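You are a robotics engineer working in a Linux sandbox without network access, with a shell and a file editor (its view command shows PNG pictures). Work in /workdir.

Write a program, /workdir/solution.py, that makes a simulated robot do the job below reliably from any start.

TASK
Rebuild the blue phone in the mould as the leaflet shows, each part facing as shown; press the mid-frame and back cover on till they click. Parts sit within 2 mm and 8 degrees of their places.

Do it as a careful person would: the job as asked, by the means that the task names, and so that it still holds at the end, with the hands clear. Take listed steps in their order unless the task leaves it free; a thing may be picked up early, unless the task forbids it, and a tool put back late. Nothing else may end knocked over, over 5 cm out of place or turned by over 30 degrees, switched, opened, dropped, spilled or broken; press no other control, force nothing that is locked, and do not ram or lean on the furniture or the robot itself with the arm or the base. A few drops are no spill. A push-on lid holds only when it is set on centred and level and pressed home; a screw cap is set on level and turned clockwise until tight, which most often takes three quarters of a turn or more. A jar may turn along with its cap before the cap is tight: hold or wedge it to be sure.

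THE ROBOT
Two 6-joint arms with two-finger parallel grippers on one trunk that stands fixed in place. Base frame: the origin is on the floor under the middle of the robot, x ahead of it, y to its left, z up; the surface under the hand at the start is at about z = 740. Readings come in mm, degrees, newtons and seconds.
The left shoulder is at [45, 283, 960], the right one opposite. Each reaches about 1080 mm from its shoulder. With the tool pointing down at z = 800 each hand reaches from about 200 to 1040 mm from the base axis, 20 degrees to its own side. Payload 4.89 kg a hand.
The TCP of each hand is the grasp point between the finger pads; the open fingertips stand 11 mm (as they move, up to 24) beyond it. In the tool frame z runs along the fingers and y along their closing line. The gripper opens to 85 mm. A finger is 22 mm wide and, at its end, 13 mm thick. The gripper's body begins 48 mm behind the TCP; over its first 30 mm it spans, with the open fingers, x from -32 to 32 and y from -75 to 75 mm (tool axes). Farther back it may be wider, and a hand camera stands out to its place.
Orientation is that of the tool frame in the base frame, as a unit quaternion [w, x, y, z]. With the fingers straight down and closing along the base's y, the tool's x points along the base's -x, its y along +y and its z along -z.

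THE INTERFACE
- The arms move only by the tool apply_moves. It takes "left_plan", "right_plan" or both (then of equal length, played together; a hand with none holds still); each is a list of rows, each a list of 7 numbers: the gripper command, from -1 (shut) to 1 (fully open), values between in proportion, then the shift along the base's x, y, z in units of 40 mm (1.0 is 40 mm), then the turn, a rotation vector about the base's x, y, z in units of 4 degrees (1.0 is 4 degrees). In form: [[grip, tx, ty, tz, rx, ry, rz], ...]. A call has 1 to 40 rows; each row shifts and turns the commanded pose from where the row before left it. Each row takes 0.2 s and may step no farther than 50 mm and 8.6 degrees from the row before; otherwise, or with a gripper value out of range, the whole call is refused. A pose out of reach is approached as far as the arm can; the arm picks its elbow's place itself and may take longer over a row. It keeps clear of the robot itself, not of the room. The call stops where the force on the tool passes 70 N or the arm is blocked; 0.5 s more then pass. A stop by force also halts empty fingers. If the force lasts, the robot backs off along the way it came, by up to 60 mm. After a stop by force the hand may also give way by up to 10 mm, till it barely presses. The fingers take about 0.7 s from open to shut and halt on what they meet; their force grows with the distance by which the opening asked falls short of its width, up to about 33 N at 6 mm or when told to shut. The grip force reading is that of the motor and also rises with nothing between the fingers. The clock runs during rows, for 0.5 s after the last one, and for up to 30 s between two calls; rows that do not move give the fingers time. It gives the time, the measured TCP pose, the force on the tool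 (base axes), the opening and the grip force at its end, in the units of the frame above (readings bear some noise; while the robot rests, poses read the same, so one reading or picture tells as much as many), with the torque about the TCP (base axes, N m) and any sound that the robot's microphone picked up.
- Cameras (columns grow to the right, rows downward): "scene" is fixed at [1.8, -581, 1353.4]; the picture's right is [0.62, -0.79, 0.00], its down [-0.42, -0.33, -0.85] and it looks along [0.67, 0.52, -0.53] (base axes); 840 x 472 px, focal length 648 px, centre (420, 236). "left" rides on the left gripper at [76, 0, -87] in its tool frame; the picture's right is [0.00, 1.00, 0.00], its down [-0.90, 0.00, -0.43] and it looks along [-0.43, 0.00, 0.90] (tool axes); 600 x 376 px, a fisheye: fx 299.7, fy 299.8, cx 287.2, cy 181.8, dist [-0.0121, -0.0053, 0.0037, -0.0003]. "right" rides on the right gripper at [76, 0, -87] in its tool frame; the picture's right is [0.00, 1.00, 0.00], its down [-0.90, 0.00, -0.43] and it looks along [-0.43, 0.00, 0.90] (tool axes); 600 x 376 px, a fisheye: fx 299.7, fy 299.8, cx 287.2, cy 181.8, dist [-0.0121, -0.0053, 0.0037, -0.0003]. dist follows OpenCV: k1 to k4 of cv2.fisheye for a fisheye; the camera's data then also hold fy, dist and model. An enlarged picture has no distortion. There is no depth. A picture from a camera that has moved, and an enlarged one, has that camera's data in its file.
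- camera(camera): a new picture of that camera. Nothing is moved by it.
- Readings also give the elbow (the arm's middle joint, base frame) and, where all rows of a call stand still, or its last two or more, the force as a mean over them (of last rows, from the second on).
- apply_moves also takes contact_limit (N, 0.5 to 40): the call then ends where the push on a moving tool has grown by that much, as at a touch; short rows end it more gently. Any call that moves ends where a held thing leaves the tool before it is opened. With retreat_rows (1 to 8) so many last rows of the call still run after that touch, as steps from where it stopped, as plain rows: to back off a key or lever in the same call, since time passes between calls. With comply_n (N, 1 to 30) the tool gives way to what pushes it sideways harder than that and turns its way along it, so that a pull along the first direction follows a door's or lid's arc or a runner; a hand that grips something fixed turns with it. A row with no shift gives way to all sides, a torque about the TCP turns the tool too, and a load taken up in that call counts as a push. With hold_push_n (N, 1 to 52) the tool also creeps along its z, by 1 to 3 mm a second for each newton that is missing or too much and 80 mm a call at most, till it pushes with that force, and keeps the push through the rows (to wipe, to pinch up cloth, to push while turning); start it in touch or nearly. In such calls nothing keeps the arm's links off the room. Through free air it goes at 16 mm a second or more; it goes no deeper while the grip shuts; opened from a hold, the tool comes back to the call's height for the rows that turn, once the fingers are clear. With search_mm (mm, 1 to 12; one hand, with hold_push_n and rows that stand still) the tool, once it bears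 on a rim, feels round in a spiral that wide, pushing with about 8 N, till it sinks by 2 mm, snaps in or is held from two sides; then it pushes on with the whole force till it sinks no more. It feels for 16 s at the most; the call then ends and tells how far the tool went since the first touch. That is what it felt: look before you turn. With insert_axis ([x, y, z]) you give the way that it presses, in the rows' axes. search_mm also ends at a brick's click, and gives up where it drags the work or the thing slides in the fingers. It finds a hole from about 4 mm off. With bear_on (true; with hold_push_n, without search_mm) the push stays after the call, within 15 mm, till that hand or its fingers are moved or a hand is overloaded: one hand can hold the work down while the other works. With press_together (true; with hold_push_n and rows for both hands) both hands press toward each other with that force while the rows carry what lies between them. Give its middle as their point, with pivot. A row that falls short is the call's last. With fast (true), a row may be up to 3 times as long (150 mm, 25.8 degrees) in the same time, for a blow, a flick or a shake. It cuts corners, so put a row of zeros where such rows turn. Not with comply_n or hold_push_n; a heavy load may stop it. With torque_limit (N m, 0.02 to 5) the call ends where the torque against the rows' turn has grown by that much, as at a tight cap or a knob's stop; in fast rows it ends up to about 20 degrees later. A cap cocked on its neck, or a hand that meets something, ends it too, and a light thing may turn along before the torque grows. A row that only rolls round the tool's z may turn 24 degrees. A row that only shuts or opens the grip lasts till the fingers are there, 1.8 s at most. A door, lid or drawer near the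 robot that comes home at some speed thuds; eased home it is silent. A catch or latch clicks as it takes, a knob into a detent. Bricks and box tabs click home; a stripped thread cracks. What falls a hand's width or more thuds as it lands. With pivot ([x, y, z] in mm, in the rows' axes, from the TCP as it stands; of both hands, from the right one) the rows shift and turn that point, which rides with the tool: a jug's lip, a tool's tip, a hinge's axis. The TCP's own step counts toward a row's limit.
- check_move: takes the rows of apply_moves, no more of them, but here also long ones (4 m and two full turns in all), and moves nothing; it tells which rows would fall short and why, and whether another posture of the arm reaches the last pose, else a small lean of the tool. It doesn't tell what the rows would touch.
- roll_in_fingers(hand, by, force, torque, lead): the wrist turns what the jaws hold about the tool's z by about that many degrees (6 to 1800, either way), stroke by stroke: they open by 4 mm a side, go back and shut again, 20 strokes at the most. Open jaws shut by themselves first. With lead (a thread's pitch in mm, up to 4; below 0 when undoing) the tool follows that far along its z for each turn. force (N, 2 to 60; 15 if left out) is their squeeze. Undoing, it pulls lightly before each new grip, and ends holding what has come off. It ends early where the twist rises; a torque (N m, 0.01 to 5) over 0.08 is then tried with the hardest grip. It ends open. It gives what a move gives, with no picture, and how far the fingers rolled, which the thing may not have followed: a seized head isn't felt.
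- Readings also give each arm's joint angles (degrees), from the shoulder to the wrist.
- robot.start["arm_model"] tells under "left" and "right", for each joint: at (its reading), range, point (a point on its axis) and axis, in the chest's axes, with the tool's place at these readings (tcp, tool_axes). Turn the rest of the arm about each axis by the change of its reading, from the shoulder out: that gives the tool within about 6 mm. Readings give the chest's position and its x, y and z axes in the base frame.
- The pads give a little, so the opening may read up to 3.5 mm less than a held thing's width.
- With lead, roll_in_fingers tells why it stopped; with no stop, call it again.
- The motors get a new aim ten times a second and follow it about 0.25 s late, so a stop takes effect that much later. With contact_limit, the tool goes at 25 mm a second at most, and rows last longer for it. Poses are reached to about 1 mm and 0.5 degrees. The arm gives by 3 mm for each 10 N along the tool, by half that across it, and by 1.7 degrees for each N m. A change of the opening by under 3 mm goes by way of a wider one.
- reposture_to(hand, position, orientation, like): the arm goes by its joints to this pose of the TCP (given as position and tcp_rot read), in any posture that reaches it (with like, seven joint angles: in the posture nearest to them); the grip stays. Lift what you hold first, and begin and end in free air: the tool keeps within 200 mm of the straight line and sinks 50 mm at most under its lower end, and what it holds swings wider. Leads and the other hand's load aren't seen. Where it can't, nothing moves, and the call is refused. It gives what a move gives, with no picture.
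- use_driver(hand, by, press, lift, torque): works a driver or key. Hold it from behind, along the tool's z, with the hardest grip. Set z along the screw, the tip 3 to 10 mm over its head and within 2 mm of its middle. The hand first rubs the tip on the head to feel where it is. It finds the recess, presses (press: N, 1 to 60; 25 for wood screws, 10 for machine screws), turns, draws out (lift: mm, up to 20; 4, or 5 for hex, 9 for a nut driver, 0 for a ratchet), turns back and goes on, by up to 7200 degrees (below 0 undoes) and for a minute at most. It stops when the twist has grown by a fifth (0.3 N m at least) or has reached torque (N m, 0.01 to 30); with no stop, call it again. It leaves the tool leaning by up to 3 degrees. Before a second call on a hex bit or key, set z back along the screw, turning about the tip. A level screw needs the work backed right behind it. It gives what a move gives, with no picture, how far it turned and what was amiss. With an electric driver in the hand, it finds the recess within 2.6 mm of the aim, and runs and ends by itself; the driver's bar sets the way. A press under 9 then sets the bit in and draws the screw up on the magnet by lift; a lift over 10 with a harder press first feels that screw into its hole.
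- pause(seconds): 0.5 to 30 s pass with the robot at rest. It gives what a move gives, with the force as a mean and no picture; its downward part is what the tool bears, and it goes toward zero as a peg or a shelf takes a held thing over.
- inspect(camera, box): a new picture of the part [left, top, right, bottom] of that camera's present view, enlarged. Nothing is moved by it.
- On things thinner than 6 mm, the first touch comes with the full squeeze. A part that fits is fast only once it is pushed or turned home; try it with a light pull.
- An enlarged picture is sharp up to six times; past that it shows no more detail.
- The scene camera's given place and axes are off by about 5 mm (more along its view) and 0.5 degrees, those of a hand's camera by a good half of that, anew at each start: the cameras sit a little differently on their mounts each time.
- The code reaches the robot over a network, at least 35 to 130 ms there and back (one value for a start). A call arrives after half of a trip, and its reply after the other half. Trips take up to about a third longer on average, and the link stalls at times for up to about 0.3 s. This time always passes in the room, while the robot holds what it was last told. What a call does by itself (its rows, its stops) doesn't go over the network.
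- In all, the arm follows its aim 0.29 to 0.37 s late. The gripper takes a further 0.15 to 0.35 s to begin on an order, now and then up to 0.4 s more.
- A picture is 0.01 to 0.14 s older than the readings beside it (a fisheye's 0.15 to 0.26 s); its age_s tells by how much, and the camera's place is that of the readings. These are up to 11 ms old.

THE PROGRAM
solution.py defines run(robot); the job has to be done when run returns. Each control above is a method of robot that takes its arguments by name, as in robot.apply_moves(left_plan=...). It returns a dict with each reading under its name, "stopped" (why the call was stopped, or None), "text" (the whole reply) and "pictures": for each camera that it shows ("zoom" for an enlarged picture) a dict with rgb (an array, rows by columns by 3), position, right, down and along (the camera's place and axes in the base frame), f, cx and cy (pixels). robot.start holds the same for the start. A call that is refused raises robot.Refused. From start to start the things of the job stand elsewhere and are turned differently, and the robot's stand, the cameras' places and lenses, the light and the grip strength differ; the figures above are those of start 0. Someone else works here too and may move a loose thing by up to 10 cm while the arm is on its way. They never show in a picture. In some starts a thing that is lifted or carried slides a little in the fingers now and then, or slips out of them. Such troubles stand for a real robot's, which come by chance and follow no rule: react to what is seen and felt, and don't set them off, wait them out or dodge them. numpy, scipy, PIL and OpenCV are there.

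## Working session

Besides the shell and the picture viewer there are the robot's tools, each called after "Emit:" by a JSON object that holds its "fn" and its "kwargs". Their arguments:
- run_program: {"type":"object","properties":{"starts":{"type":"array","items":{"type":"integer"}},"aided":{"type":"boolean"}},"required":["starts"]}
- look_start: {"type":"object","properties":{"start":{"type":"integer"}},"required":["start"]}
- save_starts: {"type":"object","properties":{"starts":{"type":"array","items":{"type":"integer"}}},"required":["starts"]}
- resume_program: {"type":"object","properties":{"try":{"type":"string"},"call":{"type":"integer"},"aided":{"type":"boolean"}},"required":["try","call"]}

Start 0 reads:
clock: 0.0
left_position: [561.1, 231.8, 990.2]
left_tcp_rot: [0.0, 0.0, 1.0, 0.0]
left_wrist_force: [-0.1, 0.7, 0.4]
left_torque: [0.04, 0.02, 0.01]
left_opening: 85.5
left_finger_force: 0.0
left_joint angles: [6.1, 7.5, 0.0, 105.0, 112.5, 90.0, 6.1]
left_elbow: [114.0, 406.6, 1381.3]
right_position: [644.0, -357.0, 1084.8]
right_tcp_rot: [0.001, -0.001, 1.0, -0.001]
right_wrist_force: [-0.9, -0.1, 0.3]
right_torque: [0.0, 0.02, 0.03]
right_opening: 85.3
right_finger_force: 0.0
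right_joint angles: [-6.9, 11.3, 0.0, 86.0, 97.4, 90.2, -7.0]
right_elbow: [142.1, -422.3, 1376.0]
chest position: [0.2, -0.6, 959.5]
chest axes: [[1.0, 0.0004, 0.0], [-0.0004, 1.0, 0.0], [0.0, 0.0, 1.0]]
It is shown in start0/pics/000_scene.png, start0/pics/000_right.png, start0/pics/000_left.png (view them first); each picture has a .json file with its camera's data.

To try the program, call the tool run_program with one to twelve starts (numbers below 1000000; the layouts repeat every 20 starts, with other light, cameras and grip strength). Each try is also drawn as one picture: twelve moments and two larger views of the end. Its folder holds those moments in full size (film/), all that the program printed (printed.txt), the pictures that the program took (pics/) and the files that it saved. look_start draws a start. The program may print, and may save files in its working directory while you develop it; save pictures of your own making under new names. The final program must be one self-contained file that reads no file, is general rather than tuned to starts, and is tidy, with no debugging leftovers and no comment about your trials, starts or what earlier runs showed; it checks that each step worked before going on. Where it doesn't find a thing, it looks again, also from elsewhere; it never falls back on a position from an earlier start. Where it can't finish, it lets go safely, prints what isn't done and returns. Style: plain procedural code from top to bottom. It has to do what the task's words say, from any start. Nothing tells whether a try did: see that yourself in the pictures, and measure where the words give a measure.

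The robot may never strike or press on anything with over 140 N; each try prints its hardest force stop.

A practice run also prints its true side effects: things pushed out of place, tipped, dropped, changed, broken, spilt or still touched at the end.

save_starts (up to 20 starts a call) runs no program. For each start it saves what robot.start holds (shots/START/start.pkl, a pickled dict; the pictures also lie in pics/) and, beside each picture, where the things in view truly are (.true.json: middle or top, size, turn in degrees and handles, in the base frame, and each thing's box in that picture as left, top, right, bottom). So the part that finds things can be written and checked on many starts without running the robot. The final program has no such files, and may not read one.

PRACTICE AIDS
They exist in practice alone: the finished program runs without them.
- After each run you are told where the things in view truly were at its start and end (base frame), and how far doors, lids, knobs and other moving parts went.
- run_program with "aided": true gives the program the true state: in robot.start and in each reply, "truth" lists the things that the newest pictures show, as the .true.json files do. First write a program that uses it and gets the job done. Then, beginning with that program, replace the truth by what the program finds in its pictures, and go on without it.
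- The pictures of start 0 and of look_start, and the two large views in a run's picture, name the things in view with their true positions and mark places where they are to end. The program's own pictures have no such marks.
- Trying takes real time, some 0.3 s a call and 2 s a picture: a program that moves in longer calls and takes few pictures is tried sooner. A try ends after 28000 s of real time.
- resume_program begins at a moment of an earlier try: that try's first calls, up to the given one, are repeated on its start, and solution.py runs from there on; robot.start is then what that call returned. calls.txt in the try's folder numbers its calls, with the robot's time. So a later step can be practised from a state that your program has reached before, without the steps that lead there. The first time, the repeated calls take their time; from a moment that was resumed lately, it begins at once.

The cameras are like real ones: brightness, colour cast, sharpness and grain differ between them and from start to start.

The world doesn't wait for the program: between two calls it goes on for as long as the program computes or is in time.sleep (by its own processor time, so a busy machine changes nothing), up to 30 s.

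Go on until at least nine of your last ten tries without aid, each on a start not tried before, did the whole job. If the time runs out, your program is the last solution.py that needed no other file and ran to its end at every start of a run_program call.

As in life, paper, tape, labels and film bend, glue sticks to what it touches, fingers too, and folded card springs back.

```bash
cd /workdir; ls -laR . | head -50; cat start0/pics/*.json; nproc; free -g
```

```text
.:
total 16
drwxr-xr-x  4 agent agent 4096 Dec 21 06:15 .
drwxr-xr-x 22 root  root  4096 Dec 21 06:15 ..
drwxr-xr-x  2 agent agent 4096 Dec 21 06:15 pics
drwxr-xr-x  3 agent agent 4096 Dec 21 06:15 start0

./pics:
total 8
drwxr-xr-x 2 agent agent 4096 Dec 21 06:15 .
drwxr-xr-x 4 agent agent 4096 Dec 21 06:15 ..

./start0:
total 12
drwxr-xr-x 3 agent agent 4096 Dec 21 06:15 .
drwxr-xr-x 4 agent agent 4096 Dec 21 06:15 ..
drwxr-xr-x 2 agent agent 4096 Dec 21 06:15 pics

./start0/pics:
total 1180
drwxr-xr-x 2 agent agent   4096 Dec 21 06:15 .
drwxr-xr-x 3 agent agent   4096 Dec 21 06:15 ..
-rw-r--r-- 1 agent agent    271 Jan  1  1970 000_left.json
-rw-r--r-- 1 agent agent 329381 Jan  1  1970 000_left.png
-rw-r--r-- 1 agent agent    272 Jan  1  1970 000_right.json
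-rw-r--r-- 1 agent agent 317012 Jan  1  1970 000_right.png
-rw-r--r-- 1 agent agent    193 Jan  1  1970 000_scene.json
-rw-r--r-- 1 agent agent 533582 Jan  1  1970 000_scene.png
{"position": [484.0, 231.0, 1075.1], "right": [-0.0011, 1.0, 0.0009], "down": [0.9021, 0.0007, 0.4315], "along": [0.4315, 0.0012, -0.9021], "f": 299.7, "cx": 287.2, "cy": 181.8, "fy": 299.8, "dist": [-0.0121, -0.0053, 0.0037, -0.0003], "model": "fisheye", "age_s": 0.224}{"position": [567.8, -356.5, 1171.4], "right": [-0.0019, 1.0, -0.0023], "down": [0.902, 0.0028, 0.4317], "along": [0.4317, -0.0013, -0.902], "f": 299.7, "cx": 287.2, "cy": 181.8, "fy": 299.8, "dist": [-0.0121, -0.0053, 0.0037, -0.0003], "model": "fisheye", "age_s": 0.243}{"position": [1.8, -581.0, 1353.4], "right": [0.616, -0.7877, 0.0], "down": [-0.4199, -0.3283, -0.8461], "along": [0.6665, 0.5212, -0.533], "f": 648.4, "cx": 420.0, "cy": 236.0, "age_s": 0.119}2
               total        used        free      shared  buff/cache   available
Mem:               3           0           3           0           0           3
Swap:              0           0           0
```

View /workdir/start0/pics/000_scene.png

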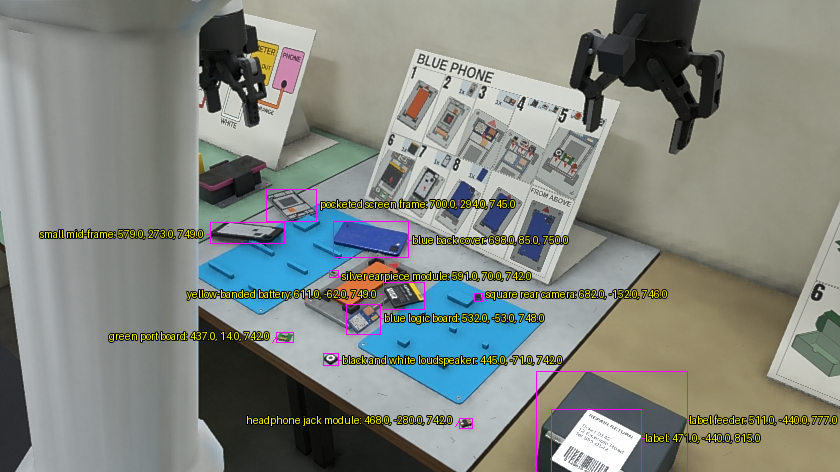

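View /workdir/start0/pics/000_right.png

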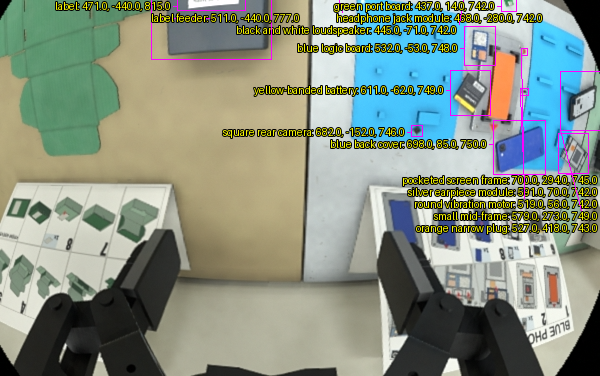

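View /workdir/start0/pics/000_left.png

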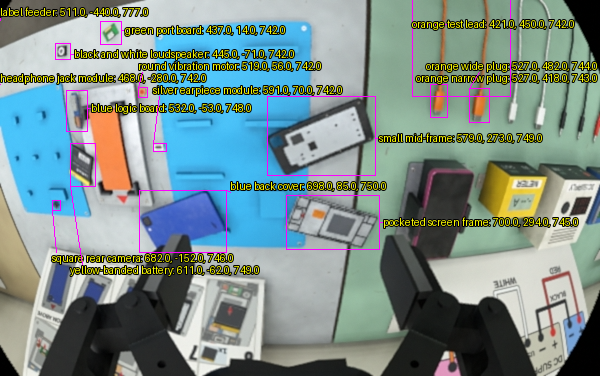

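Emit:
{"fn": "save_starts", "kwargs": {"starts": [0,1,2,3,4,5,6,7,8,9,10,11,12,13,14,15,16,17,18,19]}}

```text
shots/0: start.pkl, pics/000_scene.true.json, pics/000_right.true.json, pics/000_left.true.json
shots/1: start.pkl, pics/000_scene.true.json, pics/000_right.true.json, pics/000_left.true.json
shots/2: start.pkl, pics/000_scene.true.json, pics/000_right.true.json, pics/000_left.true.json
shots/3: start.pkl, pics/000_scene.true.json, pics/000_right.true.json, pics/000_left.true.json
shots/4: start.pkl, pics/000_scene.true.json, pics/000_right.true.json, pics/000_left.true.json
shots/5: start.pkl, pics/000_scene.true.json, pics/000_right.true.json, pics/000_left.true.json
shots/6: start.pkl, pics/000_scene.true.json, pics/000_right.true.json, pics/000_left.true.json
shots/7: start.pkl, pics/000_scene.true.json, pics/000_right.true.json, pics/000_left.true.json
shots/8: start.pkl, pics/000_scene.true.json, pics/000_right.true.json, pics/000_left.true.json
shots/9: start.pkl, pics/000_scene.true.json, pics/000_right.true.json, pics/000_left.true.json
shots/10: start.pkl, pics/000_scene.true.json, pics/000_right.true.json, pics/000_left.true.json
shots/11: start.pkl, pics/000_scene.true.json, pics/000_right.true.json, pics/000_left.true.json
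shots/12: start.pkl, pics/000_scene.true.json, pics/000_right.true.json, pics/000_left.true.json
shots/13: start.pkl, pics/000_scene.true.json, pics/000_right.true.json, pics/000_left.true.json
shots/14: start.pkl, pics/000_scene.true.json, pics/000_right.true.json, pics/000_left.true.json
shots/15: start.pkl, pics/000_scene.true.json, pics/000_right.true.json, pics/000_left.true.json
shots/16: start.pkl, pics/000_scene.true.json, pics/000_right.true.json, pics/000_left.true.json
shots/17: start.pkl, pics/000_scene.true.json, pics/000_right.true.json, pics/000_left.true.json
shots/18: start.pkl, pics/000_scene.true.json, pics/000_right.true.json, pics/000_left.true.json
shots/19: start.pkl, pics/000_scene.true.json, pics/000_right.true.json, pics/000_left.true.json
```

```bash
cd /workdir; ls -R shots | head -40; cat shots/0/pics/*.true.json; python -c "import cv2,scipy,numpy,sys;print(cv2.__version__,scipy.__version__,numpy.__version__,sys.version)"; pip list 2>/dev/null
```

```text
shots:
0
1
10
11
12
13
14
15
16
17
18
19
2
3
4
5
6
7
8
9

shots/0:
pics
start.pkl

shots/0/pics:
000_left.json
000_left.png
000_left.true.json
000_right.json
000_right.png
000_right.true.json
000_scene.json
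000_scene.png
000_scene.true.json

shots/1:
pics
start.pkl
{"time_s": 0.0, "things": [{"name": "pocketed screen frame", "centre": [700.0, 294.0, 745.0], "size": [56.0, 118.0, 5.0], "yaw": 162.0, "tilt": 2, "foot_top_z": [740.0, 749.0], "box": [286, 195, 379, 249]}, {"name": "blue logic board", "centre": [532.0, -53.0, 748.0], "size": [50.0, 26.0, 4.0], "yaw": 0.0, "tilt": 32, "foot_top_z": [740.0, 757.0], "box": [66, 90, 87, 131]}, {"name": "headphone jack module", "centre": [468.0, -280.0, 742.0], "size": [9.0, 13.0, 4.0], "yaw": 58.0, "tilt": 0, "foot_top_z": [740.0, 744.0], "box": [-15, 85, -9, 96]}, {"name": "silver earpiece module", "centre": [591.0, 70.0, 742.0], "size": [15.0, 9.0, 4.0], "yaw": 90.0, "tilt": 0, "foot_top_z": [740.0, 744.0], "box": [153, 143, 166, 151]}, {"name": "square rear camera", "centre": [682.0, -152.0, 746.0], "size": [12.0, 12.0, 5.0], "yaw": 133.0, "tilt": 0, "foot_top_z": [743.0, 748.0], "box": [52, 200, 60, 210]}, {"name": "black and white loudspeaker", "centre": [445.0, -71.0, 742.0], "size": [15.0, 16.0, 4.0], "yaw": 173.0, "tilt": 0, "foot_top_z": [740.0, 744.0], "box": [55, 43, 70, 59]}, {"name": "green port board", "centre": [437.0, 14.0, 742.0], "size": [21.0, 16.0, 4.0], "yaw": 116.0, "tilt": 0, "foot_top_z": [740.0, 744.0], "box": [100, 21, 121, 44]}, {"name": "round vibration motor", "centre": [519.0, 56.0, 742.0], "size": [10.0, 10.0, 4.0], "yaw": 88.0, "tilt": 0, "foot_top_z": [740.0, 743.0], "box": [138, 87, 147, 97]}, {"name": "yellow-banded battery", "centre": [611.0, -62.0, 749.0], "size": [44.0, 50.0, 4.0], "yaw": -117.0, "tilt": 8, "foot_top_z": [743.0, 756.0], "box": [70, 143, 95, 186]}, {"name": "small mid-frame", "centre": [579.0, 273.0, 749.0], "size": [56.0, 118.0, 6.0], "yaw": -157.0, "tilt": 9, "foot_top_z": [740.0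, 758.0], "box": [267, 96, 375, 175]}, {"name": "blue back cover", "centre": [698.0, 85.0, 750.0], "size": [60.0, 122.0, 8.0], "yaw": -158.0, "tilt": 7, "foot_top_z": [740.0, 761.0], "box": [139, 190, 226, 252]}, {"name": "orange narrow plug", "centre": [527.0, 418.0, 743.0], "size": [12.0, 7.0, 38.0], "yaw": -90.0, "tilt": 90, "foot_top_z": [740.0, 747.0], "box": [430, 84, 447, 117]}, {"name": "label", "centre": [471.0, -440.0, 815.0], "size": [60.0, 85.0, 0.0], "yaw": -90.0, "tilt": 0, "foot_top_z": [814.0, 816.0]}, {"name": "label feeder", "centre": [511.0, -440.0, 777.0], "size": [120.0, 118.0, 75.0], "yaw": -90.0, "tilt": 0, "foot_top_z": [740.0, 815.0], "box": [-47, 88, -17, 162]}, {"name": "orange wide plug", "centre": [527.0, 482.0, 744.0], "size": [16.0, 8.0, 43.0], "yaw": -90.0, "tilt": 90, "foot_top_z": [740.0, 748.0], "box": [469, 88, 489, 122]}, {"name": "orange test lead", "centre": [421.0, 450.0, 742.0], "corners": [[352.0, 469.0, 742.0], [356.0, 426.0, 742.0], [510.0, 418.0, 743.0], [508.0, 482.0, 744.0]], "top_z": 744.0, "box": [412, -49, 510, 96]}]}{"time_s": 0.0, "things": [{"name": "pocketed screen frame", "centre": [700.0, 294.0, 745.0], "size": [56.0, 118.0, 5.0], "yaw": 162.0, "tilt": 2, "foot_top_z": [740.0, 749.0], "box": [558, 133, 588, 173]}, {"name": "blue logic board", "centre": [532.0, -53.0, 748.0], "size": [50.0, 26.0, 4.0], "yaw": 0.0, "tilt": 32, "foot_top_z": [740.0, 757.0], "box": [464, 26, 495, 65]}, {"name": "headphone jack module", "centre": [468.0, -280.0, 742.0], "size": [9.0, 13.0, 4.0], "yaw": 58.0, "tilt": 0, "foot_top_z": [740.0, 744.0], "box": [336, -23, 348, -12]}, {"name": "silver earpiece module", "centre": [591.0, 70.0, 742.0], "size": [15.0, 9.0, 4.0], "yaw": 90.0, "tilt": 0, "foot_top_z": [740.0, 744.0], "box": [520, 88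, 528, 95]}, {"name": "square rear camera", "centre": [682.0, -152.0, 746.0], "size": [12.0, 12.0, 5.0], "yaw": 133.0, "tilt": 0, "foot_top_z": [743.0, 748.0], "box": [411, 125, 422, 136]}, {"name": "black and white loudspeaker", "centre": [445.0, -71.0, 742.0], "size": [15.0, 16.0, 4.0], "yaw": 173.0, "tilt": 0, "foot_top_z": [740.0, 744.0], "box": [463, -15, 478, -1]}, {"name": "green port board", "centre": [437.0, 14.0, 742.0], "size": [21.0, 16.0, 4.0], "yaw": 116.0, "tilt": 0, "foot_top_z": [740.0, 744.0], "box": [501, -8, 516, 11]}, {"name": "round vibration motor", "centre": [519.0, 56.0, 742.0], "size": [10.0, 10.0, 4.0], "yaw": 88.0, "tilt": 0, "foot_top_z": [740.0, 743.0], "box": [521, 48, 527, 55]}, {"name": "yellow-banded battery", "centre": [611.0, -62.0, 749.0], "size": [44.0, 50.0, 4.0], "yaw": -117.0, "tilt": 8, "foot_top_z": [743.0, 756.0], "box": [450, 70, 490, 115]}, {"name": "small mid-frame", "centre": [579.0, 273.0, 749.0], "size": [56.0, 118.0, 6.0], "yaw": -157.0, "tilt": 9, "foot_top_z": [740.0, 758.0], "box": [560, 71, 603, 130]}, {"name": "blue back cover", "centre": [698.0, 85.0, 750.0], "size": [60.0, 122.0, 8.0], "yaw": -158.0, "tilt": 7, "foot_top_z": [740.0, 761.0], "box": [493, 120, 545, 174]}, {"name": "orange narrow plug", "centre": [527.0, 418.0, 743.0], "size": [12.0, 7.0, 38.0], "yaw": -90.0, "tilt": 90, "foot_top_z": [740.0, 747.0], "box": [606, 81, 615, 101]}, {"name": "label", "centre": [471.0, -440.0, 815.0], "size": [60.0, 85.0, 0.0], "yaw": -90.0, "tilt": 0, "foot_top_z": [814.0, 816.0], "box": [177, -62, 245, 10]}, {"name": "label feeder", "centre": [511.0, -440.0, 777.0], "size": [120.0, 118.0, 75.0], "yaw": -90.0, "tilt": 0, "foot_top_z": [740.0, 815.0], "box": [151, -46, 271, 59]}, {"name": "orange wide plug", "centre": [527.0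, 482.0, 744.0], "size": [16.0, 8.0, 43.0], "yaw": -90.0, "tilt": 90, "foot_top_z": [740.0, 748.0]}, {"name": "orange test lead", "centre": [421.0, 450.0, 742.0], "corners": [[352.0, 469.0, 742.0], [356.0, 426.0, 742.0], [510.0, 418.0, 743.0], [508.0, 482.0, 744.0]], "top_z": 744.0}]}{"time_s": 0.0, "things": [{"name": "pocketed screen frame", "centre": [700.0, 294.0, 745.0], "size": [56.0, 118.0, 5.0], "yaw": 162.0, "tilt": 2, "foot_top_z": [740.0, 749.0], "box": [266, 189, 316, 221]}, {"name": "blue logic board", "centre": [532.0, -53.0, 748.0], "size": [50.0, 26.0, 4.0], "yaw": 0.0, "tilt": 32, "foot_top_z": [740.0, 757.0], "box": [346, 304, 380, 334]}, {"name": "headphone jack module", "centre": [468.0, -280.0, 742.0], "size": [9.0, 13.0, 4.0], "yaw": 58.0, "tilt": 0, "foot_top_z": [740.0, 744.0], "box": [459, 418, 472, 428]}, {"name": "silver earpiece module", "centre": [591.0, 70.0, 742.0], "size": [15.0, 9.0, 4.0], "yaw": 90.0, "tilt": 0, "foot_top_z": [740.0, 744.0], "box": [329, 270, 338, 277]}, {"name": "square rear camera", "centre": [682.0, -152.0, 746.0], "size": [12.0, 12.0, 5.0], "yaw": 133.0, "tilt": 0, "foot_top_z": [743.0, 748.0], "box": [474, 293, 482, 301]}, {"name": "black and white loudspeaker", "centre": [445.0, -71.0, 742.0], "size": [15.0, 16.0, 4.0], "yaw": 173.0, "tilt": 0, "foot_top_z": [740.0, 744.0], "box": [323, 353, 338, 365]}, {"name": "green port board", "centre": [437.0, 14.0, 742.0], "size": [21.0, 16.0, 4.0], "yaw": 116.0, "tilt": 0, "foot_top_z": [740.0, 744.0], "box": [276, 332, 293, 342]}, {"name": "round vibration motor", "centre": [519.0, 56.0, 742.0], "size": [10.0, 10.0, 4.0], "yaw": 88.0, "tilt": 0, "foot_top_z": [740.0, 743.0]}, {"name": "yellow-banded battery", "centre": [611.0, -62.0, 749.0], "size": [44.0, 50.0, 4.0], "yaw":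 -117.0, "tilt": 8, "foot_top_z": [743.0, 756.0], "box": [383, 282, 424, 309]}, {"name": "small mid-frame", "centre": [579.0, 273.0, 749.0], "size": [56.0, 118.0, 6.0], "yaw": -157.0, "tilt": 9, "foot_top_z": [740.0, 758.0], "box": [210, 222, 284, 243]}, {"name": "blue back cover", "centre": [698.0, 85.0, 750.0], "size": [60.0, 122.0, 8.0], "yaw": -158.0, "tilt": 7, "foot_top_z": [740.0, 761.0], "box": [333, 221, 408, 257]}, {"name": "orange narrow plug", "centre": [527.0, 418.0, 743.0], "size": [12.0, 7.0, 38.0], "yaw": -90.0, "tilt": 90, "foot_top_z": [740.0, 747.0]}, {"name": "label", "centre": [471.0, -440.0, 815.0], "size": [60.0, 85.0, 0.0], "yaw": -90.0, "tilt": 0, "foot_top_z": [814.0, 816.0], "box": [551, 409, 641, 472]}, {"name": "label feeder", "centre": [511.0, -440.0, 777.0], "size": [120.0, 118.0, 75.0], "yaw": -90.0, "tilt": 0, "foot_top_z": [740.0, 815.0], "box": [536, 371, 687, 472]}, {"name": "orange wide plug", "centre": [527.0, 482.0, 744.0], "size": [16.0, 8.0, 43.0], "yaw": -90.0, "tilt": 90, "foot_top_z": [740.0, 748.0]}, {"name": "orange test lead", "centre": [421.0, 450.0, 742.0], "corners": [[352.0, 469.0, 742.0], [356.0, 426.0, 742.0], [510.0, 418.0, 743.0], [508.0, 482.0, 744.0]], "top_z": 744.0}]}4.12.0 1.16.1 2.3.5 3.13.15 (main, Aug  5 2026, 12:25:43) [GCC 15.3.0]
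```

```bash
cd /workdir; mkdir -p v; python -c "
import cv2,numpy as np
for k in range(0,20,6):
    ims=[cv2.imread(f'shots/{i}/pics/000_scene.png') for i in range(k,min(20,k+6))]
    print([i.shape for i in ims])
    while len(ims)<6: ims.append(np.zeros_like(ims[0]))
    cv2.imwrite(f'v/sc{k}.png',np.vstack([np.hstack(ims[j:j+2]) for j in (0,2,4)]))
import pickle
s=pickle.load(open('shots/0/start.pkl','rb'))
for k,v in s.items():
    if k!='pictures': print(k,repr(v)[:2500])
print({k:{a:(b if a!='rgb' else b.shape) for a,b in v.items()} for k,v in s['pictures'].items()})
"
```

```text
[(472, 840, 3), (472, 840, 3), (472, 840, 3), (472, 840, 3), (472, 840, 3), (472, 840, 3)]
[(472, 840, 3), (472, 840, 3), (472, 840, 3), (472, 840, 3), (472, 840, 3), (472, 840, 3)]
[(472, 840, 3), (472, 840, 3), (472, 840, 3), (472, 840, 3), (472, 840, 3), (472, 840, 3)]
[(472, 840, 3), (472, 840, 3)]
stopped None
text 'clock: 0.0\nleft_position: [561.1, 231.8, 990.2]\nleft_tcp_rot: [0.0, 0.0, 1.0, 0.0]\nleft_wrist_force: [-0.1, 0.7, 0.4]\nleft_torque: [0.04, 0.02, 0.01]\nleft_opening: 85.5\nleft_finger_force: 0.0\nleft_joint angles: [6.1, 7.5, 0.0, 105.0, 112.5, 90.0, 6.1]\nleft_elbow: [114.0, 406.6, 1381.3]\nright_position: [644.0, -357.0, 1084.8]\nright_tcp_rot: [0.001, -0.001, 1.0, -0.001]\nright_wrist_force: [-0.9, -0.1, 0.3]\nright_torque: [0.0, 0.02, 0.03]\nright_opening: 85.3\nright_finger_force: 0.0\nright_joint angles: [-6.9, 11.3, 0.0, 86.0, 97.4, 90.2, -7.0]\nright_elbow: [142.1, -422.3, 1376.0]\nchest position: [0.2, -0.6, 959.5]\nchest axes: [[1.0, 0.0004, 0.0], [-0.0004, 1.0, 0.0], [0.0, 0.0, 1.0]]'
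clock 0.0
left_position [561.1, 231.8, 990.2]
left_tcp_rot [0.0, 0.0, 1.0, 0.0]
left_wrist_force [-0.1, 0.7, 0.4]
left_torque [0.04, 0.02, 0.01]
left_opening 85.5
left_finger_force 0.0
left_joint angles [6.1, 7.5, 0.0, 105.0, 112.5, 90.0, 6.1]
left_elbow [114.0, 406.6, 1381.3]
right_position [644.0, -357.0, 1084.8]
right_tcp_rot [0.001, -0.001, 1.0, -0.001]
right_wrist_force [-0.9, -0.1, 0.3]
right_torque [0.0, 0.02, 0.03]
right_opening 85.3
right_finger_force 0.0
right_joint angles [-6.9, 11.3, 0.0, 86.0, 97.4, 90.2, -7.0]
right_elbow [142.1, -422.3, 1376.0]
chest position [0.2, -0.6, 959.5]
chest axes [[1.0, 0.0004, 0.0], [-0.0004, 1.0, 0.0], [0.0, 0.0, 1.0]]
{'scene': {'position': array([   1.8, -581. , 1353.4]), 'right': array([ 0.616 , -0.7877,  0.    ]), 'down': array([-0.4199, -0.3283, -0.8461]), 'along': array([ 0.6665,  0.5212, -0.533 ]), 'f': 648.4, 'cx': 420.0, 'cy': 236.0, 'age_s': 0.119, 'rgb': (472, 840, 3)}, 'right': {'position': array([ 567.8, -356.5, 1171.4]), 'right': array([-0.0019,  1.    , -0.0023]), 'down': array([0.902 , 0.0028, 0.4317]), 'along': array([ 0.4317, -0.0013, -0.902 ]), 'f': 299.7, 'cx': 287.2, 'cy': 181.8, 'fy': 299.8, 'dist': array([-0.0121, -0.0053,  0.0037, -0.0003]), 'model': 'fisheye', 'age_s': 0.243, 'rgb': (376, 600, 3)}, 'left': {'position': array([ 484. ,  231. , 1075.1]), 'right': array([-1.1e-03,  1.0e+00,  9.0e-04]), 'down': array([9.021e-01, 7.000e-04, 4.315e-01]), 'along': array([ 0.4315,  0.0012, -0.9021]), 'f': 299.7, 'cx': 287.2, 'cy': 181.8, 'fy': 299.8, 'dist': array([-0.0121, -0.0053,  0.0037, -0.0003]), 'model': 'fisheye', 'age_s': 0.224, 'rgb': (376, 600, 3)}}
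```

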